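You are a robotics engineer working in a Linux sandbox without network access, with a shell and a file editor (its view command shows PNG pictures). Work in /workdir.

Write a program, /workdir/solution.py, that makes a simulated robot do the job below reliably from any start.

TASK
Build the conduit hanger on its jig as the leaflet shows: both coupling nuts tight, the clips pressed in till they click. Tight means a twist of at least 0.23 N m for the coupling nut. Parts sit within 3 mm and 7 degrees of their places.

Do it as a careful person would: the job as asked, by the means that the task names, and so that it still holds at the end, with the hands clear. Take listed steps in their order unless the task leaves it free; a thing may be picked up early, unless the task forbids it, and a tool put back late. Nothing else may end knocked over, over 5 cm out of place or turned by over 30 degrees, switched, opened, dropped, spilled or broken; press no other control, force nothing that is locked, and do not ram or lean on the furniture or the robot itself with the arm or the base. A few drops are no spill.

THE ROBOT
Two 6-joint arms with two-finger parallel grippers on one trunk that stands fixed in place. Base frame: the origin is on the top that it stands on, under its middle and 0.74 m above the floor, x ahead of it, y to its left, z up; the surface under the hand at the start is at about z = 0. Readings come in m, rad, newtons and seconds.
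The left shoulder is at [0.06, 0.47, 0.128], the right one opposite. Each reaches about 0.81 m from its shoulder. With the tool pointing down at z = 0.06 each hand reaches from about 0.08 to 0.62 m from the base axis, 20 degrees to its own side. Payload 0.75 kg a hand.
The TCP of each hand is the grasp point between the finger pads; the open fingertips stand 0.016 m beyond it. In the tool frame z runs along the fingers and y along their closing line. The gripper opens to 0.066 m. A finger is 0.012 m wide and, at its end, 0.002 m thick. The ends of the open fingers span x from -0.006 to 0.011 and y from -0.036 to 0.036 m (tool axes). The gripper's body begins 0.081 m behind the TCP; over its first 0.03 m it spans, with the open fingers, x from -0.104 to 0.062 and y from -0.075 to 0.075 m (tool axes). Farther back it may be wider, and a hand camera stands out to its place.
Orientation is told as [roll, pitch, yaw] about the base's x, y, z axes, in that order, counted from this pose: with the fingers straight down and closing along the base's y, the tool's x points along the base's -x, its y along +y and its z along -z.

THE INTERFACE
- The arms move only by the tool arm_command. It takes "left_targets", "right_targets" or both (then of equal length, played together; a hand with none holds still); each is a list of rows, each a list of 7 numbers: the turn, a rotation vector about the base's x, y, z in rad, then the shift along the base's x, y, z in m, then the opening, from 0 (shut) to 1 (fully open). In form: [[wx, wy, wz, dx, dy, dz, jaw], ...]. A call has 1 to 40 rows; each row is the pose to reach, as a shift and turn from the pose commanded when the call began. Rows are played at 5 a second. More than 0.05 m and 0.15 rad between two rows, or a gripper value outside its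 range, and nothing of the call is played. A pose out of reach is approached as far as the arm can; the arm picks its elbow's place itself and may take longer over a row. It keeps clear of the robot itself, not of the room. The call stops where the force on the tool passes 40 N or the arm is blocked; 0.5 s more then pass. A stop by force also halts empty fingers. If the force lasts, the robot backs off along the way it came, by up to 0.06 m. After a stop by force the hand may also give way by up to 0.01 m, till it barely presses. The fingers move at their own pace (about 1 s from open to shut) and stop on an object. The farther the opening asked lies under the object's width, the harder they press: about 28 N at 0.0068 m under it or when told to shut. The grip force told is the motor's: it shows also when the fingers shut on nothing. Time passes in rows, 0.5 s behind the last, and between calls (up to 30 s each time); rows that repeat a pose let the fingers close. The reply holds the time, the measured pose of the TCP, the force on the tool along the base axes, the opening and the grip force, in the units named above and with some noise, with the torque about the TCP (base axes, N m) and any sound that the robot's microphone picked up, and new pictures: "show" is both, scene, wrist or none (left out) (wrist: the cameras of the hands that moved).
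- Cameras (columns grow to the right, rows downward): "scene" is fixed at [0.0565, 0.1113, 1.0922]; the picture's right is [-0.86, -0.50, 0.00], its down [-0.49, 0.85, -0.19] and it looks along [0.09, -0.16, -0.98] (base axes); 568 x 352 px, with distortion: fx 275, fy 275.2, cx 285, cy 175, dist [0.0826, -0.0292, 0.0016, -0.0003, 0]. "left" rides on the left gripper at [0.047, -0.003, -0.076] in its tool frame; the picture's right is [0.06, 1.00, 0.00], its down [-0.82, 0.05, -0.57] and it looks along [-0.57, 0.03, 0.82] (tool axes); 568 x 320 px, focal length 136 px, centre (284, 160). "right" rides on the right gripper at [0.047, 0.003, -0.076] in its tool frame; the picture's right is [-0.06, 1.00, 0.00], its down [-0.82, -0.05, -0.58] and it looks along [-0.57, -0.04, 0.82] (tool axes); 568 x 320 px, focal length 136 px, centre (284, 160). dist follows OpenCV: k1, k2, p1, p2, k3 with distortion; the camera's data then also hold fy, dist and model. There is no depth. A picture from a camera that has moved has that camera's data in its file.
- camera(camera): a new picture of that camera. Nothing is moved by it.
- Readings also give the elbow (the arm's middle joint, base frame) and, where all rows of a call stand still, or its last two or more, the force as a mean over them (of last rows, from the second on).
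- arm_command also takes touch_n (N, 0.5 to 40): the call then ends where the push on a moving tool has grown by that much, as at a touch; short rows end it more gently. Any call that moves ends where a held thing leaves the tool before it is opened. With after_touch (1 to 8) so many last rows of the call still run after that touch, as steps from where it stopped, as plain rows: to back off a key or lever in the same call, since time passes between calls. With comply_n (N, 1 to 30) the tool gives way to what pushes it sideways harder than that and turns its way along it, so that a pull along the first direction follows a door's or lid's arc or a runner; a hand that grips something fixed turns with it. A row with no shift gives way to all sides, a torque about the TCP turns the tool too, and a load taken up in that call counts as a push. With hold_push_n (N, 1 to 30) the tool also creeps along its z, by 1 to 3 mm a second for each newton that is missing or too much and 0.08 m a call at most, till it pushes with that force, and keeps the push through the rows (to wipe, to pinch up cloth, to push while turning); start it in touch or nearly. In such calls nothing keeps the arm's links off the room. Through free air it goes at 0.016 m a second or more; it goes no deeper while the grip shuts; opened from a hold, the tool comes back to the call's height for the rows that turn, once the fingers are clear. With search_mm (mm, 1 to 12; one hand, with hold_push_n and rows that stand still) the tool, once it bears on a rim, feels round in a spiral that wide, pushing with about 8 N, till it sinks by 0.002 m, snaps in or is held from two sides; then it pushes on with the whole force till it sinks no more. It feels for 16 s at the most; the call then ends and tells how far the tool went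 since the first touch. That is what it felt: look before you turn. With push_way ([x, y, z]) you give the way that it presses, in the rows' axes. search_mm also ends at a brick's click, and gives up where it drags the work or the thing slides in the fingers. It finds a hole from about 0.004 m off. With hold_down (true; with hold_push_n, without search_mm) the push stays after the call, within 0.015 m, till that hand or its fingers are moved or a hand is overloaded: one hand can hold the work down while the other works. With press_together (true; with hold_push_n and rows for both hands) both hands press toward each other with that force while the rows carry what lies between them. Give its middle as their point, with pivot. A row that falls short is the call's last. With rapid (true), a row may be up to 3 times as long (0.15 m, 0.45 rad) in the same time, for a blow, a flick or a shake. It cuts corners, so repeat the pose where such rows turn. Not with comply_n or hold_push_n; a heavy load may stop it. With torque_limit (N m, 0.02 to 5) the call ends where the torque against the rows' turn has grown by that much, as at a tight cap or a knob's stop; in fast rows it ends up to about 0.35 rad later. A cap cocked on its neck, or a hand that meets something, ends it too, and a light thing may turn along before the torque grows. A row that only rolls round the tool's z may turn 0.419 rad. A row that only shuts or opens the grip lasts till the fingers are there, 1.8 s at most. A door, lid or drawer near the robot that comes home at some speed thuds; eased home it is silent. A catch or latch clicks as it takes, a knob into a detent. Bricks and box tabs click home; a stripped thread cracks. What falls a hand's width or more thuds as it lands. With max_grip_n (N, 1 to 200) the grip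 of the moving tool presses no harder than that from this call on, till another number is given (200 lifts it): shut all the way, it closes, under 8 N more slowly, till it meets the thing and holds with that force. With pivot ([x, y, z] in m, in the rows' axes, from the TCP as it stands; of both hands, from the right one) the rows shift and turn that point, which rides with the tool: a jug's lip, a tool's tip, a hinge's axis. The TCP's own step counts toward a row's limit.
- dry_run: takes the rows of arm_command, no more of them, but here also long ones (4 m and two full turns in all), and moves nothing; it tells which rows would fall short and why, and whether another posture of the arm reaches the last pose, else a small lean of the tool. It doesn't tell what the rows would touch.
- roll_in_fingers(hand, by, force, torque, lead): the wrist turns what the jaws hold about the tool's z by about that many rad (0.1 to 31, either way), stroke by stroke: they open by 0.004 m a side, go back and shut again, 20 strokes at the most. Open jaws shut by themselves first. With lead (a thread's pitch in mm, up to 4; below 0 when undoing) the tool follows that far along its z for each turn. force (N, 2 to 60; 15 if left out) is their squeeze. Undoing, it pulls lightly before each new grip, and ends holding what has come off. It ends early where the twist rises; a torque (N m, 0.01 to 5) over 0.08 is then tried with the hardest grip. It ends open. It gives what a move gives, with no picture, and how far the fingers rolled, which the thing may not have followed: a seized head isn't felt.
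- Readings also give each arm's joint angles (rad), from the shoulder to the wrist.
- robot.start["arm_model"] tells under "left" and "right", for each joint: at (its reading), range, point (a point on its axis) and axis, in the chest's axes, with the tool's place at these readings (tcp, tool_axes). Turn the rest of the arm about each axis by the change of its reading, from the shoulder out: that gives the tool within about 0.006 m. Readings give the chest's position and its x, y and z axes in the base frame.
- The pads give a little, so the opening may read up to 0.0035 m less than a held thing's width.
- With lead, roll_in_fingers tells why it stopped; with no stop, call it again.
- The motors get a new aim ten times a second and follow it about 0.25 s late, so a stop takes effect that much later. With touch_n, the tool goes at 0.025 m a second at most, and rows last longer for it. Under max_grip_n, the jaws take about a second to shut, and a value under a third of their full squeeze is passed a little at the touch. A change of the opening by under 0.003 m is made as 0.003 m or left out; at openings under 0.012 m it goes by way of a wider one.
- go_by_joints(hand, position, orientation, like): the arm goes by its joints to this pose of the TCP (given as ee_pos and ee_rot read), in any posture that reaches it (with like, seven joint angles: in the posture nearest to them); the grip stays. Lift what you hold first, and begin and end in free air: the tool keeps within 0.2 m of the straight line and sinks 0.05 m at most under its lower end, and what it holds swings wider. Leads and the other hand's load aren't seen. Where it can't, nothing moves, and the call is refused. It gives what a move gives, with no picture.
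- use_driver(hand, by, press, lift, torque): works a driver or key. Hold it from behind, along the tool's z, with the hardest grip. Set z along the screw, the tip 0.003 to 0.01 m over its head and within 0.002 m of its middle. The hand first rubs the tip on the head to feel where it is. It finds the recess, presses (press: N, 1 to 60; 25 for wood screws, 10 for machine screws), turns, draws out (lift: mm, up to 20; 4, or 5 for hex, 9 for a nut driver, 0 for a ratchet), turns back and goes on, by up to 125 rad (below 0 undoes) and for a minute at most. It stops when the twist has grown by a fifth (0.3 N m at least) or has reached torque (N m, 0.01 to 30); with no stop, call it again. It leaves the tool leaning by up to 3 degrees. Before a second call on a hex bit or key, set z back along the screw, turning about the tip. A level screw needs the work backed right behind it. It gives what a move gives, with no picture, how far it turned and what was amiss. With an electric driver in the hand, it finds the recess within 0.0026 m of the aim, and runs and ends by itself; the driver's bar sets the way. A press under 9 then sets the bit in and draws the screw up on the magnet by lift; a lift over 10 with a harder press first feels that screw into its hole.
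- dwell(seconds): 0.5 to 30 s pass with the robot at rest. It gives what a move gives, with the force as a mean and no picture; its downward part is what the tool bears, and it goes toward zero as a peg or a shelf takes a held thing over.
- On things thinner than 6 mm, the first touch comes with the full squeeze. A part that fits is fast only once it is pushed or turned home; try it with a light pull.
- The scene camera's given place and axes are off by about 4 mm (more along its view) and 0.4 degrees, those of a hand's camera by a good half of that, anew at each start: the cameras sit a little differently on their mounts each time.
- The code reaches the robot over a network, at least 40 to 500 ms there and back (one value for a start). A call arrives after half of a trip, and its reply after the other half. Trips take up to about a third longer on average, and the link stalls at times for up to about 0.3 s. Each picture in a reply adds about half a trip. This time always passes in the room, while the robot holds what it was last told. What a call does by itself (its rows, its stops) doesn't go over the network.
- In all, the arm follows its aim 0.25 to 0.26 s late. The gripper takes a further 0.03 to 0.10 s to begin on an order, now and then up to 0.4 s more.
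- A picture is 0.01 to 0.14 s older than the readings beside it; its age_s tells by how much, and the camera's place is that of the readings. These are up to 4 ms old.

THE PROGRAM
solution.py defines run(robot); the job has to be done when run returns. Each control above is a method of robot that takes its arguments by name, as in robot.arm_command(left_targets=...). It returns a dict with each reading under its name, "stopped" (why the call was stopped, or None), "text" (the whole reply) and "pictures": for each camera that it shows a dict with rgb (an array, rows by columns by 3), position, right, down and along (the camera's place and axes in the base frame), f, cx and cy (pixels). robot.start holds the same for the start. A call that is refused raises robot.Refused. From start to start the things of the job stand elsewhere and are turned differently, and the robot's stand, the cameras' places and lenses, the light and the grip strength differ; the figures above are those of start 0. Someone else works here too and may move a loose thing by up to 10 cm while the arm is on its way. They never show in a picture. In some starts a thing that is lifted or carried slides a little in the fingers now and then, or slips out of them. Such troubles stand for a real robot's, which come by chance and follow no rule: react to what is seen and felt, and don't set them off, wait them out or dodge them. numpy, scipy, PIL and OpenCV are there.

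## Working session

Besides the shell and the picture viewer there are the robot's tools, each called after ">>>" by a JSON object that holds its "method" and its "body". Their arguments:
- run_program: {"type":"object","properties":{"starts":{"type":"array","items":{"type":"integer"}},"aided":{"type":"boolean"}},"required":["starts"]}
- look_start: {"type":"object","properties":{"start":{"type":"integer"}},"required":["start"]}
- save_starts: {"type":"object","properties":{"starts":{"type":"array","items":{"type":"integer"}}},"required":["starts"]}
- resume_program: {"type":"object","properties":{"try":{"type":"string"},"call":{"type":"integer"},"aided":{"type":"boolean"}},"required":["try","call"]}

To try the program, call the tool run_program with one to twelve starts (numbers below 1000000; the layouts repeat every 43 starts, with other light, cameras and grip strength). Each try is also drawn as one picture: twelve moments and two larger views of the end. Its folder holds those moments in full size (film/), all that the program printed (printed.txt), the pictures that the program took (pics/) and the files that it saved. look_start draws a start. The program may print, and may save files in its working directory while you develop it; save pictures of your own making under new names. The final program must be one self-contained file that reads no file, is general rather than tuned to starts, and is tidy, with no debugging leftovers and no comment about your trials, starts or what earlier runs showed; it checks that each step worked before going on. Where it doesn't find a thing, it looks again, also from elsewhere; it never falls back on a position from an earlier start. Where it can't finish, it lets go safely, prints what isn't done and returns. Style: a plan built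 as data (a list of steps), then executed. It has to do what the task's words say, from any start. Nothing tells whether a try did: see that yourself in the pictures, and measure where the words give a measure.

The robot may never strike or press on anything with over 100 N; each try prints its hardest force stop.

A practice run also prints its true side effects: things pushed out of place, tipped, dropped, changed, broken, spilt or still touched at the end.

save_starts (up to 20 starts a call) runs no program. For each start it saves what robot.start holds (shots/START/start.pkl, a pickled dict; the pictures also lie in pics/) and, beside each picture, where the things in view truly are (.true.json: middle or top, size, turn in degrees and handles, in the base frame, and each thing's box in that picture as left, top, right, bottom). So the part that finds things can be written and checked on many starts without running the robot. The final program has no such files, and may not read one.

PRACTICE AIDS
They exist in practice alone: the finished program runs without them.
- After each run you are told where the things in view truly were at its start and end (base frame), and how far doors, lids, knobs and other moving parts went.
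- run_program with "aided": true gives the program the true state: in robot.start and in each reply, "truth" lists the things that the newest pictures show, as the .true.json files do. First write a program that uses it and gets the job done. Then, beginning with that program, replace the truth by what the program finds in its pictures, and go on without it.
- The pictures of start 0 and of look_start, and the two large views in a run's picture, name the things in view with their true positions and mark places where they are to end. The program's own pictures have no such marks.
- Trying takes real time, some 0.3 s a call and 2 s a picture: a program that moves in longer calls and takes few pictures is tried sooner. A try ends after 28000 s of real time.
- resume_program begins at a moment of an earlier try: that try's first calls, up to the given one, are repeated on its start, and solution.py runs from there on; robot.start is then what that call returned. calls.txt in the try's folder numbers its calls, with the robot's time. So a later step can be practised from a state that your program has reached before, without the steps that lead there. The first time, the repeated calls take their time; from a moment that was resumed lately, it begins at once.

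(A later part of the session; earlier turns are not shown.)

```bash
cd /workdir; cat src/d_arm.py src/e_grips.py
```

```text
# ---------------------------------------------------------------- one arm

FULL_GAP, EMPTY_GAP = 66 * MM, 4 * MM
JOINT_SCATTER = np.array([1.8, 2.2, 3.8, 2.2, 3.8, 2.6]) * 1e-3
# What an arm's readings leave out: the offsets of its six joints, then a step of its camera and a step of its foot.
ERROR_DOUBT = np.r_[0.02, 0.008, 0.008, 0.08, 0.07, 0.05, [0.003] * 3, [2 * MM] * 3, [0.005] * 3, [4.5 * MM] * 3]
TIP_DOUBT = 1.5 * MM
POSTURE_DOUBT = spread_of(0.1, 0.1, 0.4, 0.4)


class Arm:
    """Moves one arm in true coordinates, making up for its joints' friction and for the errors of its readings."""

    def __init__(self, robot, side):
        self.robot, self.side = robot, side
        self.errors = np.zeros(len(ERROR_DOUBT))
        self.extra_lead, self.opening, self.anchored = np.zeros((2, 6)), FULL_GAP, False
        self.held, self.grasp, self.first_grasp, self.shunned, self.clicked = None, np.eye(4), np.eye(4), [], False
        self.take(robot.start)
        self.aim = self.q.copy()
        shot = robot.start['pictures'][side]
        axes = Rotation.from_matrix(np.array([shot['right'], shot['down'], shot['along']]).T).as_matrix()
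        self.told_mount = inverse(forward(self.q, side)) @ frame(axes, shot['position'])
        self.warmth = Picture(shot, self.q, self.pose, self.told_mount, self.gap).warmth

    def take(self, reply):
        """Keep a reply's readings; the tool's pose is read more finely than the joints, so it sharpens them."""
        self.reply, self.gap, flip = reply, reply[self.side + '_finger_gap'], -SIDE[self.side]
        self.clicked |= any(sound in str(reply.get('heard')) for sound in ('snap', 'click'))
        q = np.array(reply[self.side + '_joint angles'])[[0, 1, 3, 4, 5, 6]] * [flip, 1, 1, flip, 1, flip]
        read = frame(Rotation.from_euler('xyz', reply[self.side + '_ee_rot']).as_matrix() @ FINGERS_DOWN,
                     reply[self.side + '_ee_pos'])
        weights = np.array([1, 1, 1, 10, 10, 10.0])
        self.q = q + np.linalg.lstsq(np.vstack([jacobian(q, self.side) * weights[:, None], np.eye(6)]),
                                     np.r_[step_to(read, forward(q, self.side)) * weights, np.zeros(6)], rcond=None)[0]

    @contextlib.contextmanager
    def trying(self, tool):
        """If what is done with the tool at this pose ends in trouble, the pose is shunned from then on."""
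        try:
            yield
        except Trouble:
            self.shunned.append(tool)
            raise

    def foot(self, errors):
        return nudged(shift(*shoulder(self.side)), errors[12:]) @ shift(*-shoulder(self.side))

    def tool_at(self, q, errors):
        return self.foot(errors) @ forward(q + errors[:6], self.side)

    def mount(self, errors):
        return nudged(self.told_mount, errors[6:12])

    def camera_at(self, q, errors):
        return self.tool_at(q, errors) @ self.mount(errors)

    @property
    def push(self):
        """The upward force on the tool, friction included."""
        return self.reply[self.side + '_wrist_force'][2]

    @property
    def twist(self):
        """The torque against a right-handed roll of the tool."""
        return -self.pose[:3, 2] @ self.reply[self.side + '_wrist_torque']

    @property
    def pose(self):
        return self.tool_at(self.q, self.errors)

    def joints(self, pose):
        return joints_for(inverse(self.foot(self.errors)) @ pose, self.side) - self.errors[:6]

    def leads(self, q):
        """How far the aim must lie ahead of each joint to move it down (first row) or up (second row)."""
        g = gravity_torques(q, self.side)
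        sag = np.array([0, -3.5 - 2.3 * g[1], -1.5 * g[2], -10 * g[3], -5 * g[4], 0])
        friction = np.array([1.8, 7.5 + 1.35 * abs(g[1]), 6.0, 1.5, 3.0, 1.5])
        return np.array([sag - friction, sag + friction]) * 1e-3 + self.extra_lead

    def call(self, control, **arguments):
        try:
            self.take(getattr(self.robot, control)(**arguments))
        except self.robot.Refused as refusal:
            raise Trouble('the robot refused a move (%s)' % refusal)

    def anchor(self):
        """Make the commanded pose known, in free air."""
        aim = self.q + self.leads(self.q).mean(0)
        pose = forward(aim, self.side)
        turn = Rotation.from_matrix(pose[:3, :3] @ FINGERS_DOWN).as_euler('xyz')
        self.call('go_by_joints', hand=self.side, position=list(pose[:3, 3]), orientation=list(turn),
                  like=list(self.reply[self.side + '_joint angles']))
        self.aim, self.anchored = aim, True

    def rows(self, poses, start):
        return {self.side + '_targets': [[*step_to(pose, start), self.opening / FULL_GAP] for pose in poses]}

    def play(self, aims, **options):
        """Command these joint aims, one row each, or more where they lie too far apart."""
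        poses = [forward(self.aim, self.side)]
        for before, after in zip([self.aim] + aims, aims):
            step = step_to(forward(after, self.side), poses[-1])
            widest = 0.14 if abs(after - before)[:5].any() else 0.4
            count = int(max(length(step[:3]) / widest, length(step[3:]) / 0.045)) + 1
            poses += [forward(before + (after - before) * (k + 1) / count, self.side) for k in range(count)]
        for first in range(0, len(poses) - 1, 40):
            last = first + 41 >= len(poses)
            self.call('arm_command', **self.rows(poses[first + 1:first + 41], poses[first]), **(options if last else {}))
            if self.reply['stopped'] or 'out of reach' in self.reply['text']:
                self.aim, self.anchored = self.q.copy(), False
                return False
        self.aim = aims[-1]
        return True

    def aims(self, path):
        """Aims that lead joint targets by what friction and weight need, and the way that each joint moves last."""
        aims, before, lead, ways = [], self.q, self.aim - self.q, np.zeros(6, int)
        for q in path:
            moving, leads = abs(q - before) > 0.1 * JOINT_SCATTER, self.leads(q)
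            ways = np.where(moving, np.sign(q - before), ways).astype(int)
            lead = np.where(ways > 0, leads[1], np.where(ways < 0, leads[0], np.clip(lead, *np.sort(leads, 0))))
            aims.append(q + lead)
            before = np.where(moving, q, before)
        return aims, ways

    def reaches(self, path):
        """Whether the robot, asked beforehand, would follow joint targets without stopping short of its own body."""
        poses = [forward(aim, self.side) for aim in self.aims(path)[0][::-(len(path) // 40 + 1)][::-1]]
        try:
            return 'body' not in self.robot.dry_run(**self.rows(poses, forward(self.aim, self.side)))['text']
        except self.robot.Refused:
            return True

    def follow(self, path, rest=3, learn=True, **options):
        """Run through joint targets, and learn from the miss."""
        aims, ways = self.aims(path)
        done = self.play(aims + aims[-1:] * rest, **options)
        if done and learn and rest > 1:
            miss = (path[-1] - self.q) * (ways != 0)
            sure = miss ** 2 / (miss ** 2 + (3 * JOINT_SCATTER) ** 2)
            for row, way in enumerate((-1, 1)):
                self.extra_lead[row] += miss * np.where(ways == way, 0.25 + 0.55 * sure, 0.15 + 0.55 * sure)
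        return done

    def line(self, goal, start=None, pace=20 * MM):
        """Joint targets along the straight way to a pose."""
        start = self.pose if start is None else start
        step = step_to(goal, start)
        count = int(max(length(step[3:]) / pace, length(step[:3]) / 0.1)) + 1
        path = [self.joints(nudged(start, step * (k + 1) / count)) for k in range(count)]
        if np.isnan(path).any():
            raise Trouble('a straight move leaves the reach')
        return path

    def swing(self, start, goal):
        """Joint targets along the straight way in joint space."""
        poses = [forward(start + (goal - start) * t, self.side) for t in np.linspace(0, 1, 9)]
        steps = np.array([step_to(b, a) for a, b in zip(poses, poses[1:])])
        count = int(8 * max(np.linalg.norm(steps[:, :3], axis=1).max() / 0.13,
                            np.linalg.norm(steps[:, 3:], axis=1).max() / 0.038)) + 1
        return [start + (goal - start) * (k + 1) / count for k in range(count)]

    def sink(self, depth):
        """Lower the aim straight down, with the joints' leads as they are."""
        change = self.joints(shift(z=-depth) @ self.pose) - self.joints(self.pose)
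        return self.play([self.aim + change * share for share in (0.5, 1, 1, 1)])

    def roll(self, angle, pace, **options):
        """Turn the last joint alone."""
        count = int(abs(angle) / pace) + 1
        return self.play([self.aim + np.r_[np.zeros(5), angle * min(1, (k + 1) / count)] for k in range(count + 2)], **options)

    def relax(self):
        """Stop pressing on whatever the tool touches."""
        self.play([self.q + self.leads(self.q).mean(0)] * 2)

    def set_jaws(self, opening, **options):
        self.opening = float(np.clip(opening, 0, FULL_GAP))
        self.play([self.aim], **options)

    def picture(self):
        """What the hand's camera shows now; the last reply's picture serves if it has one."""
        shot = self.reply['pictures'].get(self.side)
        if shot is None:
            self.play([self.aim], show='wrist')
            shot = self.reply['pictures'][self.side]
        return Picture(shot, self.q, self.pose, self.mount(self.errors), self.gap, self.warmth)


class Calibration:
    """Finds both arms' reading errors and the jig's place from the poses at which the cameras saw its pockets."""

    def __init__(self, arms, jig):
        self.arms, self.first_jig, self.jig, self.sightings = arms, jig, jig, []
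        self.doubt = np.r_[ERROR_DOUBT, ERROR_DOUBT, 0.1, 0.03, 0.03]
        self.values = np.zeros(len(self.doubt))

    def add(self, arm, picture, fit, offset):
        """Take in a fit of something that sits at this offset on the jig."""
        unsure = np.linalg.inv(fit.information + np.eye(6)) + posture_spread(picture, fit.pose[:3, 3])
        self.sightings.append((arm, picture.q, picture.pose, fit.pose, offset, np.linalg.cholesky(np.linalg.inv(unsure)).T))

    def unpack(self, values):
        return dict(zip(self.arms, values[:-3].reshape(2, -1))), nudged(self.first_jig, np.r_[0, 0, values[-3:], 0])

    def misses(self, values):
        errors, jig = self.unpack(values)
        return np.array([weight @ step_to(camera @ inverse(arm.camera_at(q, errors[arm])) @ jig @ offset, seen)
                         for arm, q, camera, seen, offset, weight in self.sightings]).reshape(-1, 6)

    def misfit(self, values):
        """Wild sightings count for little; straight ahead of the shoulder the fingertips lie about where they are read."""
        misses, tips = self.misses(values), []
        for arm, errors in self.unpack(values)[0].items():
            ahead = tool_pose(shoulder(arm.side) + [0.34, 0, -0.08])
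            tips += list(arm.tool_at(joints_for(ahead, arm.side), errors)[:3, 3] - ahead[:3, 3])
        misses /= np.sqrt(1 + np.linalg.norm(misses, axis=1, keepdims=True) / 6)
        return np.r_[misses.ravel(), np.array(tips) / TIP_DOUBT, values / self.doubt]

    def solve(self):
        self.values = least_squares(self.misfit, self.values, x_scale=self.doubt, max_nfev=3).x
        errors, self.jig = self.unpack(self.values)
        for arm in self.arms:
            arm.errors = errors[arm]

    def agreeing(self, arm):
        """How many of an arm's sightings the result explains."""
        return sum(sighting[0] is arm and length(miss) < 5 for sighting, miss in zip(self.sightings, self.misses(self.values)))


def posture_spread(picture, point):
    """The camera's own unsteadiness, as a step about a point that it looks at."""
    return spread_about(POSTURE_DOUBT, np.eye(3), picture.pose[:3, 3], point)


# ---------------------------------------------------------------- the hand and its grips

TIP, PAD_MIDDLE, PAD_HALF = 17.7 * MM, 3.4 * MM, 5.9 * MM
SPARE_GAP, BACK_OFF, NUT_GRIP = 14 * MM, 45 * MM, 16 * MM + TIP
PITCHES = np.radians([0, 15, -15, 30, -30, 37, -37, 45, -45, 53, -53, -60])


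def spread_over(*ranges):
    """A grid of points from (first, last, count) ranges."""
    return np.array(list(itertools.product(*(np.linspace(*r) for r in ranges))))


def finger_points():
    """Points on both shut fingers, which taper toward their tips."""
    points = np.vstack([spread_over((-2.5 - 16 * t, 9.2 + 13 * t, 3), (6 * t, 2 + 22 * t, 2), (17.7 - 63 * t, 0, 1))
                        for t in (0, 0.1, 0.2, 0.35, 0.5, 0.7, 1)]) * MM + [0, 1e-6, 0]
    return np.vstack([points, points * [1, -1, 1]])


FINGERS = finger_points()
PALM = np.vstack([spread_over((-24, 30, 4), (-66, 66, 8), (-50, 0, 1)),
                  spread_over((-45, 64, 6), (-75, 75, 8), (-81, 0, 1)),
                  spread_over((-109, -65, 3), (-45, 45, 6), (-98, 0, 1)),
                  spread_over((-109, 64, 2), (-45, 45, 5), (-120, -150, 2)),
                  spread_over((-45, 45, 2), (-75, 75, 2), (-110, -140, 2)),
                  spread_over((-50, 50, 2), (-45, 45, 3), (-175, -245, 3))]) * MM
FINGER_BALLS = np.array([[1, 4, -24, 15], [1, -4, -24, 15], [2, 20, -90, 17], [2, -20, -90, 17]]) * MM
PALM_BALLS = np.array([[35, 0, -90, 14], [-76, 0, -122, 22], [3, 70, -83, 1], [3, -70, -83, 1], [-4, 0, -161, 37],
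                       [-16, 0, -108, 36]]) * MM


def placed(tools, points):
    """Tool-frame points for a stack of tool poses."""
    return points @ tools[:, :3, :3].transpose(0, 2, 1) + tools[:, None, :3, 3]


def opened(points, gaps):
    """Points on the shut fingers, moved apart for each gap."""
    return points + np.sign(points) * [0, 0.5, 0] * np.reshape(gaps, (-1, 1, 1))


def turns_about_z(count):
    return [rot_z(2 * np.pi * k / count) for k in range(count)]


class Kind:
    """A sort of part: how it can rest on a level top, which turns leave it the same, and how it can be gripped.

    A pinch is (index of the rest, turn of the closing line in degrees, then in mm: width, height of the fingertips,
    offset from the part's middle, and last a cost). Each gives a grip at every pitch of the hand. Skewed pinches
    hold the part less surely; they only serve to fetch it out of a tight corner.
    """

    def __init__(self, name, rests, turns, pinches, fetching=(), either_way_up=False, threaded=False, floor=0.0,
                 yaw_doubt=0.2 * DEG):
        self.name, self.solid, self.threaded, self.floor, self.yaw_doubt = name, SOLIDS[name], threaded, floor, yaw_doubt
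        self.rests = [self.resting(turn) for turn in rests]
        flips = [np.eye(3), rot_x(np.pi)] if either_way_up else [np.eye(3)]
        middle = shift(*self.solid.centre)
        self.twins = np.array([middle @ frame(turn @ flip) @ inverse(middle)
                               for turn in turns_about_z(turns) for flip in flips])
        skewed = [(rest, turn, self.extent(rest, turn), low, offset, 3.0 + 0.6 * abs(offset))
                  for rest, low in fetching for turn in range(15, 180, 15) for offset in (0, -5, 5)]
        grips = [(inverse(self.rests[pinch[0]]) @ frame(rot_z(pinch[1] * DEG)) @ self.grip(pinch[3] * MM, pinch[4] * MM, pitch, yaw),
                  pinch[2] * MM, pinch[5], pinch[0] if pinch in skewed else -1)
                 for pinch in pinches + skewed if pinch[2] < 59 for pitch in PITCHES for yaw in (0, np.pi)]
        if threaded:
            grips.append((tool_pose(UP * NUT_GRIP, np.pi / 2), 17 * MM, 0.0, -1))
        self.grips, self.widths, self.costs, self.only_rest = (np.array(column) for column in zip(*grips))
        self.finishing = (-self.grips[:, 2, 2] > np.cos(46 * DEG)) & (self.only_rest < 0)
        if threaded:
            self.finishing[:-1] = False
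        self.reach = np.linalg.norm(self.solid.corners[:, :2], axis=1).max()
        self.long = self.reach > 0.1
        self.skin = self.solid.points[self.solid.rank < 150 / len(self.solid.points)]

    def resting(self, turn):
        place = -turn @ self.solid.centre
        return frame(turn, [place[0], place[1], -(self.solid.corners @ turn.T)[:, 2].min()])

    def tilts(self, pose):
        """By how much a pose is tilted from each of the rests."""
        return np.arccos([min(1.0, (rest[2, :3] @ (pose @ self.twins)[:, 2, :3].T).max()) for rest in self.rests])

    def extent(self, rest, turn):
        return 2 * abs(carry(frame(rot_z(-turn * DEG)) @ self.rests[rest], self.solid.corners)[:, 1]).max() / MM

    @staticmethod
    def grip(low, offset, pitch, yaw):
        """The tool's pose with the lower corner of its fingertips at this height, closing along y."""
        turn = tool_pose([0, 0, 0], yaw, pitch)
        corner = PAD_MIDDLE - PAD_HALF * np.clip(pitch / (30 * DEG), -1, 1)
        lowest = carry(turn, [[PAD_MIDDLE + way * PAD_HALF, 0, TIP] for way in (1, -1)])[:, 2].min()
        return shift(offset - carry(turn, [corner, 0, TIP])[0], 0, low - lowest) @ turn


def clip_kind(name, radius):
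    middle = radius + 10.7
    offset = middle - SOLIDS[name].centre[2] / MM
    return Kind(name, [np.eye(3), rot_y(np.pi / 2) @ rot_z(np.pi / 2), rot_y(np.pi / 2), rot_x(np.pi), rot_x(55 * DEG)], 2,
                [(0, 0, 22, 9.7, 0, 0.0), (0, 90, 2 * radius, middle - 7, 0, 0.3), (1, 0, 2 * radius, 4, offset, 0.0),
                 (1, 0, 2 * radius, 11, offset, 0.5), (2, 0, 22, 8, -6, 0.3), (3, 90, 2 * radius, 3, 0, 0.3)],
                [(1, 6)])


KINDS = {kind.name: kind for kind in (
    Kind('bolt', [np.eye(3), rot_y(94.8 * DEG)], 6,
         [(0, 0, 10, 15, 0, 0.0), (0, 30, 10, 15, 0, 0.0), (0, 0, 10, 30, 0, 1.0), (1, 0, 10, 1.5, 6, 0.3)], [(1, 1.5)],
         yaw_doubt=3.5 * DEG),
    Kind('square washer', [np.eye(3)], 4, [(0, 0, 41, 1.5, 0, 0.0)], either_way_up=True, floor=14 * MM),
    Kind('strut', [np.eye(3)], 2, [(0, 0, 41, 7, 0, 0.0), (0, 0, 41, 7, 18, 2.0)]),
    Kind('saddle washer', [np.eye(3), rot_y(np.pi / 2), rot_x(np.pi), rot_x(np.pi / 2)], 2,
         [(0, 0, 52, 5, 0, 0.0), (0, 90, 40, 11.8, 0, 0.3), (1, 0, 52, 18, 0, 0.3), (2, 0, 52, 2, 0, 0.3),
          (3, 90, 40, 36, 0, 0.5)], [(0, 5)]),
    Kind('coupling nut', [np.eye(3), rot_y(np.pi / 2)], 6, [(0, 90, 17, 14, 0, 0.0), (1, 0, 19.6, 2, 0, 0.0)], [(1, 2)],
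         either_way_up=True, threaded=True),
    clip_kind('small clip', 15.5), clip_kind('large clip', 19))}
STOCK = {name: 1 if name == 'strut' else 2 for name in KINDS}
```

```bash
cd /workdir; cat src/f_bench.py src/g_looking.py
```

```text
# ---------------------------------------------------------------- what stands on the table

CELL, MAP_CORNER, MAP_SHAPE = 2 * MM, np.array([-0.3, -0.85]), (600, 850)
PLACES = (np.moveaxis(np.indices(MAP_SHAPE), 0, -1) * CELL + MAP_CORNER).astype(np.float32)
CLUTTER_HEIGHT = 15 * MM


def cells(points):
    index = ((points[..., :2] - MAP_CORNER) / CELL + 0.5).astype(int)
    return index[..., 0].clip(0, MAP_SHAPE[0] - 1), index[..., 1].clip(0, MAP_SHAPE[1] - 1)


def widened(image, radius):
    size = 2 * round(radius / CELL) + 1
    return cv2.dilate(image, cv2.getStructuringElement(cv2.MORPH_ELLIPSE, (size, size)))


def footprint(points):
    """A map of the points' convex hull."""
    mask = np.zeros(MAP_SHAPE, np.uint8)
    cv2.fillConvexPoly(mask, cv2.convexHull(np.stack(cells(points)[::-1], 1).astype(np.int32)), 1)
    return mask > 0


def rooms(points, *maps):
    """The least height of each set of points over each height map."""
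    index = np.ravel_multi_index(cells(points), MAP_SHAPE)
    return np.array([(points[..., 2] - heights.take(index)).min(-1) for heights in maps])


class Part:
    def __init__(self, kind, pose):
        self.kind, self.pose, self.fitted, self.studied, self.support, self.tries = kind, pose, False, False, 1.0, 0

    @property
    def middle(self):
        return carry(self.pose, self.kind.solid.centre)

    @property
    def bottom(self):
        return carry(self.pose, self.kind.solid.corners)[:, 2].min()

    @property
    def item(self):
        return self.kind.solid, self.pose

    @property
    def askew(self):
        return self.kind.tilts(self.pose).min() > 8 * DEG

    @property
    def ground(self):
        """A map of what the part covers."""
        return footprint(carry(self.pose, self.kind.solid.corners))

    def lies_on(self, other):
        return other.ground[cells(self.middle)] and self.middle[2] > other.middle[2]

    def rest_at(self, pose):
        """Take a fitted pose, but not one that reaches into the table."""
        self.pose = pose
        self.pose = shift(z=max(0.0, -self.bottom)) @ pose


class Relief:
    """Height maps of the obstacles, widened by little, more and much."""

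    def __init__(self, bench, without=None):
        heights = np.zeros(MAP_SHAPE, np.float32)
        for solid, pose in bench.items(without) + bench.board():
            for prism in solid.prisms:
                corners = carry(pose, np.vstack(prism.rings))
                mask = footprint(corners)
                heights[mask] = np.maximum(heights[mask], corners[:, 2].max())
        self.tight, self.roomy, self.wide = (np.maximum(widened(heights, r * MM), bench.tall) for r in (2, 8, 16))
        self.doubtful = np.maximum(self.roomy, bench.clutter * np.float32(CLUTTER_HEIGHT))
        self.holder = bench.holder * np.float32(CLUTTER_HEIGHT)

    def cost(self, tools, gaps):
        """For tool poses: nothing in the open, more near obstacles, infinite where the hand would touch."""
        fingers = rooms(placed(tools, opened(FINGERS, gaps)), self.tight, self.roomy, self.doubtful, self.holder) < 0.7 * MM
        palm = rooms(placed(tools, PALM), self.roomy, self.wide, self.doubtful) < np.array([[6], [14], [8]]) * MM
        return np.where(fingers[0] | palm[0], np.inf, [0.5, 1, 8] @ fingers[1:] + [0.5, 3] @ palm[1:])


class Bench:
    """What is known of the table: the jig, the parts, the leaflet and where other things lie."""

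    def __init__(self):
        self.jig, self.parts, self.leaflet = None, [], None
        self.tall = np.zeros(MAP_SHAPE, np.float32)
        self.clutter, self.holder, self.misleading = np.zeros((3, *MAP_SHAPE), bool)

    def missing(self, name):
        return max(0, STOCK[name] - sum(part.kind.name == name for part in self.parts))

    def board(self):
        return [] if self.jig is None else [(BOARD, self.jig)] + [(TAB, self.jig @ shift(x * MM)) for x in (-182, 182)]

    def pockets(self):
        return [] if self.jig is None else [(POCKET, self.jig @ shift(x)) for x in (-HALF_SPAN, HALF_SPAN)]

    def fitted(self):
        return [part.item for part in self.parts if part.fitted]

    def items(self, without=None):
        return self.pockets() + [part.item for part in self.parts if part is not without]

    def known_things(self, ink=None):
        """What is masked out of a picture when a part is looked for: all things, or those that might show its ink."""
        labels = [(LABEL, self.jig @ shift(y=y * MM)) for y in (-29, 29)]
        items = [item for item in self.items() if ink in (None, item[0].ink)]
        return items + self.board()[1:] + labels + [(LEAFLET, self.leaflet)] + OWN_BODY

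    def floors(self, place, likely):
        """The heights that a part at a place may rest on, beginning with some likely ones."""
        if footprint(carry(self.jig, BOARD.corners))[cells(place)]:
            likely = [height for height in likely if height > BOARD_TOP] + [BOARD_TOP, TRAY_FLOOR - MM]
        return likely + [float(Relief(self).tight[cells(place)])]

    def mind_ground(self, part):
        """Remember that something unknown lies under a part."""
        self.clutter |= widened(np.uint8(part.ground), 15 * MM) > 0

    def stand_leaflet(self, pose):
        """The leaflet stands like a tent, with its ridge along the y of its pose."""
        across, along = np.moveaxis(abs((PLACES - pose[:2, 3]) @ pose[:2, :2]), -1, 0) / MM
        heights = LEAFLET_HEIGHT * MM * (1 - across / (LEAFLET_DEPTH / 2)) * (along < LEAFLET_WIDTH / 2)
        self.leaflet, self.tall = pose, widened(heights.clip(0).astype(np.float32), 14 * MM)

    def free_spots(self, relief, count=9):
        """The barest places in the middle of the table, spread out."""
        taken = (relief.tight > 0) | self.clutter
        distance = ndimage.distance_transform_edt(~taken) * CELL
        spots = spread_over((0.16, 0.46, 16), (-0.34, 0.34, 35))
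        merit, chosen = np.minimum(distance[cells(spots)], 0.07) - 0.06 * abs(spots[:, 1]), []
        for _ in range(count):
            chosen.append(spots[merit.argmax()])
            merit[np.linalg.norm(spots - chosen[-1], axis=1) < 0.09] = -1
        return chosen


# ---------------------------------------------------------------- which postures the arms can take

def body_room(side, tools, q, gaps):
    """About how much nearer the robot lets the hand come to the arm's foot, its upper arm and the trunk."""
    balls = np.hstack([placed(tools, opened(FINGER_BALLS[:, :3], gaps)), placed(tools, PALM_BALLS[:, :3])])
    lean, near = q[:, 1] + 0.31, balls - shoulder(side)
    upper = np.stack([np.sin(lean) * np.cos(q[:, 0]), np.sin(lean) * np.sin(q[:, 0]), np.cos(lean)], 1)[:, None]
    along = (near * upper).sum(2, keepdims=True).clip(0, length(UPPER_ARM))
    ahead, aside = near[..., 0].clip(0), abs(near[..., 1])
    out = np.max([ahead, aside, (ahead + aside) / np.sqrt(2)], 0) - 0.115
    distances = [np.maximum(out, 0.25 * out + balls[..., 2] - 0.095), np.linalg.norm(near - along * upper, axis=2) - 0.055,
                 np.linalg.norm(balls[..., :2], axis=2) - 0.059]
    return (np.min(distances, 0) - np.r_[FINGER_BALLS[:, 3], PALM_BALLS[:, 3]]).min(1)


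def posture_cost(arm, tools, gaps):
    """For tool poses: nothing at ease, more near a limit of the arm, infinite beyond it."""
    q = arm.joints(tools)
    inward = -SIDE[arm.side] * q[:, 0]
    with np.errstate(invalid='ignore'):
        margins = np.array([(1.325 - inward) / 0.08, (inward + 1.12) / 0.08, (1.18 - q[:, 1]) / 0.1, (q[:, 2] - 0.5) / 0.4,
                            (3.0 - q[:, 2]) / 0.1, (2.6 - abs(q[:, 3])) / 0.6, (q[:, 4] - 0.3) / 0.3, (2.15 - q[:, 4]) / 0.15,
                            (2.93 - abs(q[:, 5])) / 0.3, (body_room(arm.side, tools, q, gaps) + 10 * MM) / (40 * MM),
                            (SIDE[arm.side] * tools[:, 1, 3] + 0.3) / 0.01])
        costs = np.where((margins > 0).all(0), 1.5 * ((1 - margins).clip(0) ** 2).sum(0), np.inf)
    for tool in arm.shunned:
        near = np.linalg.norm(tools[:, :3, 3] - tool[:3, 3], axis=1) < 0.04
        same_line, same_turn = abs(tools[:, :3, 1] @ tool[:3, 1]) > np.cos(12 * DEG), abs(tools - tool).max((1, 2)) < 0.2
        costs += near * (1.5 * same_line + 4 * same_turn)
    return costs


def clear_way(arm, relief, postures):
    """Whether the hand and what it holds pass freely along straight joint moves through these postures."""
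    q = np.array([step for a, b in zip(postures, postures[1:])
                  for step in np.linspace(a, b, 3 + int(abs(b - a) @ [40, 40, 30, 14, 14, 8]))])
    tools = np.array([arm.tool_at(each, arm.errors) for each in q])
    gap = max(arm.gap, arm.opening)
    hand = opened(FINGERS, gap)[0]
    if arm.held:
        hand = np.vstack([hand, carry(arm.grasp, arm.held.kind.skin)])
    hand = placed(tools, np.vstack([hand, PALM]))
    room, body = rooms(hand, np.maximum(relief.wide, CLUTTER_HEIGHT))[0], body_room(arm.side, tools, q, gap)
    drifts = [np.linalg.norm((hand - hand[k])[..., :2], axis=2).max(1) for k in (0, -1)]
    ample = (28 if arm.held and arm.held.kind.long else 10) * MM
    needed = np.min([room[k] - 3 * MM + drift for k, drift in zip((0, -1), drifts)], 0).clip(None, ample)
    return (room > needed).all() and (body > min(0, body[0] - 2 * MM, body[-1] - 2 * MM)).all()


def route(arm, relief, goal):
    """Joint targets that lead to a pose: straight if that is free, else lifted, else by way of the open middle."""
    start, end = arm.pose, arm.joints(goal)
    if np.isnan(end).any():
        raise Trouble('a pose is beyond the %s arm' % arm.side)
    for detour, height in itertools.product((None, 0.3, 0.12), (0, 0.02, 0.04, 0.06, 0.09, 0.12, 0.16, 0.2)):
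        level = min(start[2, 3], goal[2, 3]) + height
        postures = [arm.q] + [lifted(arm, pose, level - pose[2, 3]) for pose in (start, goal)] + [end]
        if detour:
            middle = arm.joints(tool_pose([0.31, detour * SIDE[arm.side], max(level, 0.14)]))
            postures.insert(2, np.r_[middle[:5], (arm.q[5] + end[5]) / 2])
        if clear_way(arm, relief, postures):
            return [q for a, b in zip(postures, postures[1:]) if abs(b - a).max() > 5e-3
                    for q in arm.swing(a, b) + [b]][:-1] or [end]
    raise Trouble('no free way for the %s arm' % arm.side)


def lifted(arm, pose, rise):
    """The posture for a pose raised straight up, or as nearly so as the arm allows."""
    inward = (np.array([0.3, 0.25 * SIDE[arm.side], 0]) - pose[:3, 3]) * [1, 1, 0]
    rise = max(rise, 0)
    poses = np.array([shift(*(UP * rise * up + inward / length(inward) * rise * across)) @ pose
                      for up in (1, 0.6, 0.3) for across in (0, 0.3, 0.6)])
    usable = np.isfinite(posture_cost(arm, poses, arm.opening))
    return arm.joints(poses[usable.argmax()] if usable.any() else pose)


# ---------------------------------------------------------------- how to get a part to its place

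REGRIP_COST = 3.0


class Choices:
    """For a part at one of several equal poses: the cost of each grip by each arm, and the tool's pose for it."""

    def __init__(self, arms, kind, poses, relief, usable=True, headroom=20 * MM):
        tools = (np.array(poses)[:, None, None] @ kind.twins[:, None] @ kind.grips).reshape(-1, len(kind.grips), 4, 4)
        level = (tools[..., 2, 2] < -np.cos(62 * DEG)) & (abs(tools[..., 2, 1]) < np.sin(24 * DEG)) & usable
        costs = np.full((len(arms), *level.shape), np.inf)
        gaps = np.broadcast_to(kind.widths + SPARE_GAP, level.shape)[level]
        near = tools[level]
        back, above = near @ shift(z=-BACK_OFF), shift(z=headroom) @ near
        reach = np.array([posture_cost(arm, np.vstack([near, back, above]), np.tile(gaps, 3)).reshape(3, -1).max(0)
                          for arm in arms])
        some = np.isfinite(reach).any(0)
        reach[:, some] += np.max([relief.cost(near[some] @ shift(z=-share * BACK_OFF), gaps[some])
                                  for share in (0, 0.5)], 0)
        costs[:, level] = reach + 1.2 * (1 + near[:, 2, 2]) + 6 * near[:, 2, 1] ** 2
        self.costs, self.tools = costs.min(1) + kind.costs / 2, tools[costs.argmin(1), np.arange(len(kind.grips))]


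class Transfer:
    """One pick and place: the arm, its tool's pose, the part's pose in its grip, and where the part is to be let go."""

    def __init__(self, arm, tool, grasp, width, skewed, target=None, final=False):
        self.arm, self.tool, self.grasp, self.width, self.skewed = arm, tool, grasp, width, skewed
        self.target, self.final, self.opening = target, final, min(FULL_GAP, width + SPARE_GAP)


def stages(arms, kind, spot, relief, usable):
    """The ways to put a part down at a spot between two grips."""
    for index, rest in enumerate(kind.rests[:2]):
        period = 2 * np.pi / sum((rest @ twin @ inverse(rest))[2, 2] > 0.999 for twin in kind.twins)
        for yaw in np.arange(0, period - 0.01, np.pi / (12 if kind.long else 6)):
            pose = frame(rot_z(yaw), [*spot, 0]) @ rest
            under = cells(carry(pose, kind.skin))
            if not relief.wide[under].any() and not relief.doubtful[under].any():
                yield Choices(arms, kind, [pose], relief, usable & np.isin(kind.only_rest, (-1, index)))


def first_grips(arms, part, relief):
    kind = part.kind
    return Choices(arms, kind, [part.pose], relief, np.isin(kind.only_rest, (-1, kind.tilts(part.pose).argmin())))


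def next_transfer(arms, bench, part, goals, aside=False):
    """The first pick and place of the cheapest sequence that brings a part to one of its goal poses.

    With aside, that first one takes the part to a bare spot elsewhere.
    """
    kind, relief = part.kind, Relief(bench, part)
    start = first_grips(arms, part, relief)
    ends = [Choices(arms, kind, goals, relief, kind.finishing, headroom=40 * MM)]
    usable = (kind.only_rest < 0) | (start.costs.min(0) < start.costs.min() + 0.5)
    spots = ([] if aside else [part.middle[:2]]) + bench.free_spots(relief)
    for tried in range(len(spots) + 1):
        costs, onward = np.array([end.costs for end in ends]), np.r_[0, np.full(len(ends) - 1, np.inf)]
        for _ in range(4):
            holding = (costs + onward[:, None, None]).min(0)
            onward[1:] = (costs[1:] + np.where(kind.only_rest < 0, holding, np.inf)).min((1, 2)) + REGRIP_COST
        onward[0] = np.inf if aside else 0
        totals = start.costs + costs + onward[:, None, None]
        if tried == len(spots) or totals.min() <= start.costs.min() + REGRIP_COST + 0.6 * tried:
            break
        ends += stages(arms, kind, spots[tried], relief, usable)
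    if not np.isfinite(totals.min()):
        return makeshift_transfer(arms, part, relief)
    end, arm, grip = np.unravel_index(totals.argmin(), totals.shape)
    grasp = inverse(kind.grips[grip])
    return Transfer(arms[arm], start.tools[arm, grip], grasp, kind.widths[grip], kind.only_rest[grip] >= 0,
                    ends[end].tools[arm, grip] @ grasp, end == 0)


def makeshift_transfer(arms, part, relief):
    """The best pinch across a part that lies so that no planned grip suits it."""
    points, tools, widths, costs = carry(part.pose, part.kind.solid.points), [], [], []
    for yaw, pitch, offset, low in spread_over((0, 345 * DEG, 24), (-45 * DEG, 45 * DEG, 5), (-16 * MM, 16 * MM, 5),
                                               (part.bottom + 1.5 * MM, points[:, 2].max() - 3 * MM, 7)):
        tool = frame(rot_z(yaw), [*part.middle[:2], 0]) @ Kind.grip(low, offset, pitch, 0)
        between = carry(inverse(tool), points)
        between = between[(abs(between[:, 0] - PAD_MIDDLE) < PAD_HALF + MM) & (between[:, 2] < TIP)]
        if len(between) and EMPTY_GAP < np.ptp(between[:, 1]) < FULL_GAP - 8 * MM:
            one, other = (between[way * between[:, 1] > (way * between[:, 1]).max() - MM].mean(0) for way in (1, -1))
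            tools.append(tool @ shift(y=(one[1] + other[1]) / 2))
            widths.append(np.ptp(between[:, 1]) + 2 * MM)
            costs.append(6 * max(0, 1 - (TIP - max(one[2], other[2])) / (5 * MM)) + length((one - other)[::2]) / (4 * MM)
                         + length((carry(tool, (one + other) / 2) - part.middle)[:2]) / (10 * MM) + abs(pitch) / 2)
    tools, gaps = np.array(tools), np.minimum(np.array(widths) + SPARE_GAP, FULL_GAP)
    costs = [costs + relief.cost(tools, gaps) + posture_cost(arm, tools, gaps)
             + posture_cost(arm, tools @ shift(z=-BACK_OFF), gaps) for arm in arms]
    if not np.isfinite(np.min(costs)):
        raise Trouble('no grip suits the %s' % part.kind.name)
    arm, best = np.unravel_index(np.argmin(costs), np.shape(costs))
    return Transfer(arms[arm], tools[best], inverse(tools[best]) @ part.pose, widths[best], True)


# ---------------------------------------------------------------- looking at things

ALONE = np.eye(4)
LEAST_SUPPORT, LEAST_LIKENESS = 0.13, 0.6
PARKING = {side: tool_pose([0.27, 0.5 * way, 0.22]) for side, way in SIDE.items()}


def yaws_of(kind, rest, step):
    """Turns about the upright, this far apart, that make a resting part look different."""
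    period = 2 * np.pi / sum((rest @ twin @ inverse(rest))[2, 2] > 0.999 for twin in kind.twins)
    return np.arange(0, period - 0.01, step)


def refit(pictures, part, doubts, bench):
    """A part's pose fitted anew, given doubts about it as for spread_of."""
    solid, (tilt, turn, slide, rise) = part.kind.solid, doubts
    spread = spread_of(min(tilt, 0.15 / solid.radius), min(turn, 0.15 / solid.radius), slide, rise)
    return Fit(pictures, [(solid, ALONE)], part.pose, spread_about(spread, np.eye(3), part.middle, part.pose[:3, 3]),
               bench.items(part))


def patch_for(pictures, solid, place, reach):
    return Patch(pictures, solid.ink, place, 1.2 * solid.radius + reach + 18 * MM, max(MM, solid.radius / 50))


def recognise(pictures, kinds, place, reach, bench, floors):
    """The best of all ways that one of these kinds could rest near a place: (likeness, part).

    The heights that it may rest on are tried in turn while the match is poor; the first is the likeliest. So are the
    kinds that are still missing on the bench.
    """
    solid, results = max((kind.solid for kind in kinds), key=lambda solid: solid.radius), []
    for index, floor in enumerate(floors):
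        if any(abs(floor - tried) < 3 * MM for tried in floors[:index]) or any(likeness > 1.05 for likeness, _ in results):
            continue
        patch = patch_for(pictures, solid, [*place[:2], floor + 12 * MM], reach)
        guesses = [(*patch.match([(kind.solid, ALONE)], frame(rot_z(yaw), [*place[:2], floor]) @ rest, reach), kind)
                   for kind in kinds for rest in kind.rests for yaw in yaws_of(kind, rest, min(20 * DEG, 0.008 / solid.radius))]
        for merit, pose, kind in sorted(guesses, key=lambda guess: -guess[0])[:3]:
            fit = refit(pictures, Part(kind, pose), (0.2, 7, 1.5, 1), bench)
            results.append((merit + fit.support - 0.1 * (index > 0) - 0.15 * (not bench.missing(kind.name)), Part(kind, fit.pose)))
    return max(results, key=lambda result: result[0])


def viewpoints(point):
    """Tool poses from which the hand's camera has a point in its free view, and the camera's offset from it."""
    tools = []
    for yaw, pitch, distance, aside in itertools.product(np.arange(12) * np.pi / 6, np.radians([0, -22, 22, -42, 42]),
                                                         (0.14, 0.18, 0.24, 0.31), (0, -0.5, 0.5)):
        tools.append(tool_pose(point, yaw, pitch) @ shift(0.12 * distance - 0.047, aside * distance, 0.076 - distance))
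    tools = np.array(tools)
    return tools, placed(tools, np.array([[0.047, 0, -0.076]]))[:, 0] - point


class Looker:
    """Both arms and what they know of the table; moves them safely and takes pictures."""

    def __init__(self, robot):
        self.robot, self.bench = robot, Bench()
        self.arms = [Arm(robot, side) for side in SIDE]

    def heed(self, arm, went_through):
        """Raise Trouble if a move was stopped, after easing the arm off, or if it lost the held part."""
        reason = arm.reply['stopped'] or 'a pose was out of reach'
        if not went_through:
            arm.follow(arm.swing(arm.q, lifted(arm, arm.pose, 15 * MM)), rest=1)
            arm.anchor()
            raise Trouble(reason)
        if arm.held and arm.gap < EMPTY_GAP:
            raise Trouble('it slipped out of the fingers')

    def move(self, arm, path, **options):
        self.heed(arm, arm.follow(path, **options))

    def way_to(self, arm, goal):
        """Park the other arm, and find a free way to a pose."""
        for other in self.arms:
            if other is not arm and length(other.pose[:3, 3] - PARKING[other.side][:3, 3]) > 0.04:
                self.move(other, route(other, Relief(self.bench, other.held), PARKING[other.side]), rest=0)
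        return route(arm, Relief(self.bench, arm.held), goal)

    def travel(self, arm, goal, **options):
        with arm.trying(goal):
            self.move(arm, self.way_to(arm, goal), **options)

    def can_go(self, arm, first, *onward):
        """Whether the arm can travel to a pose and go on straight to others; near its body the robot is asked."""
        try:
            path = self.way_to(arm, first)
            for start, goal in zip((first, *onward), onward):
                path += arm.line(goal, start)
        except Trouble:
            return False
        tools = np.array([forward(q, arm.side) for q in path])
        return body_room(arm.side, tools, np.array(path), arm.opening).min() > 30 * MM or arm.reaches(path)

    def view_costs(self, arm, point, earlier, nearest):
        tools, offsets = viewpoints(point)
        distances = np.linalg.norm(offsets, axis=1)
        ways = offsets / distances[:, None]
        costs = posture_cost(arm, tools, FULL_GAP) + 12 * distances + 5 * (distances < nearest) + 3 * (0.85 - ways[:, 2]).clip(0)
        for picture in earlier:
            before = picture.pose[:3, 3] - point
            costs += 9 * (ways @ before / length(before) - 0.75).clip(0)
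        some, relief = np.isfinite(costs), Relief(self.bench)
        sights = point + offsets[some, None] * np.linspace(0.25, 1, 8)[:, None]
        costs[some] += (relief.cost(shift(z=-18 * MM) @ tools[some], FULL_GAP) + 3 * (rooms(sights, relief.tight)[0] < 0)
                        + 0.25 * abs(arm.joints(tools[some]) - arm.q).max(1))
        return tools, costs

    def look_at(self, point, earlier=(), arm=None, nearest=0.0):
        """A close picture of a point, from another side than the earlier ones: (arm, picture)."""
        arms = self.arms if arm is None else [arm]
        tools, costs = zip(*(self.view_costs(each, point, earlier, nearest) for each in arms))
        costs = np.array(costs) + [[0.6 * (length(each.pose[:3, 3] - point) > 0.25)] for each in arms]
        for which, index in zip(*np.unravel_index(np.argsort(costs, None)[:12], costs.shape)):
            arms[which].opening = FULL_GAP
            if np.isfinite(costs[which, index]) and self.can_go(arms[which], tools[which][index]):
                self.travel(arms[which], tools[which][index], rest=2, show='wrist')
                return arms[which], arms[which].picture()
        raise Trouble('a place cannot be looked at')

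    def two_looks(self, point, arm=None):
        arm, first = self.look_at(point, arm=arm)
        return [first, self.look_at(point, [first], arm)[1]]
```

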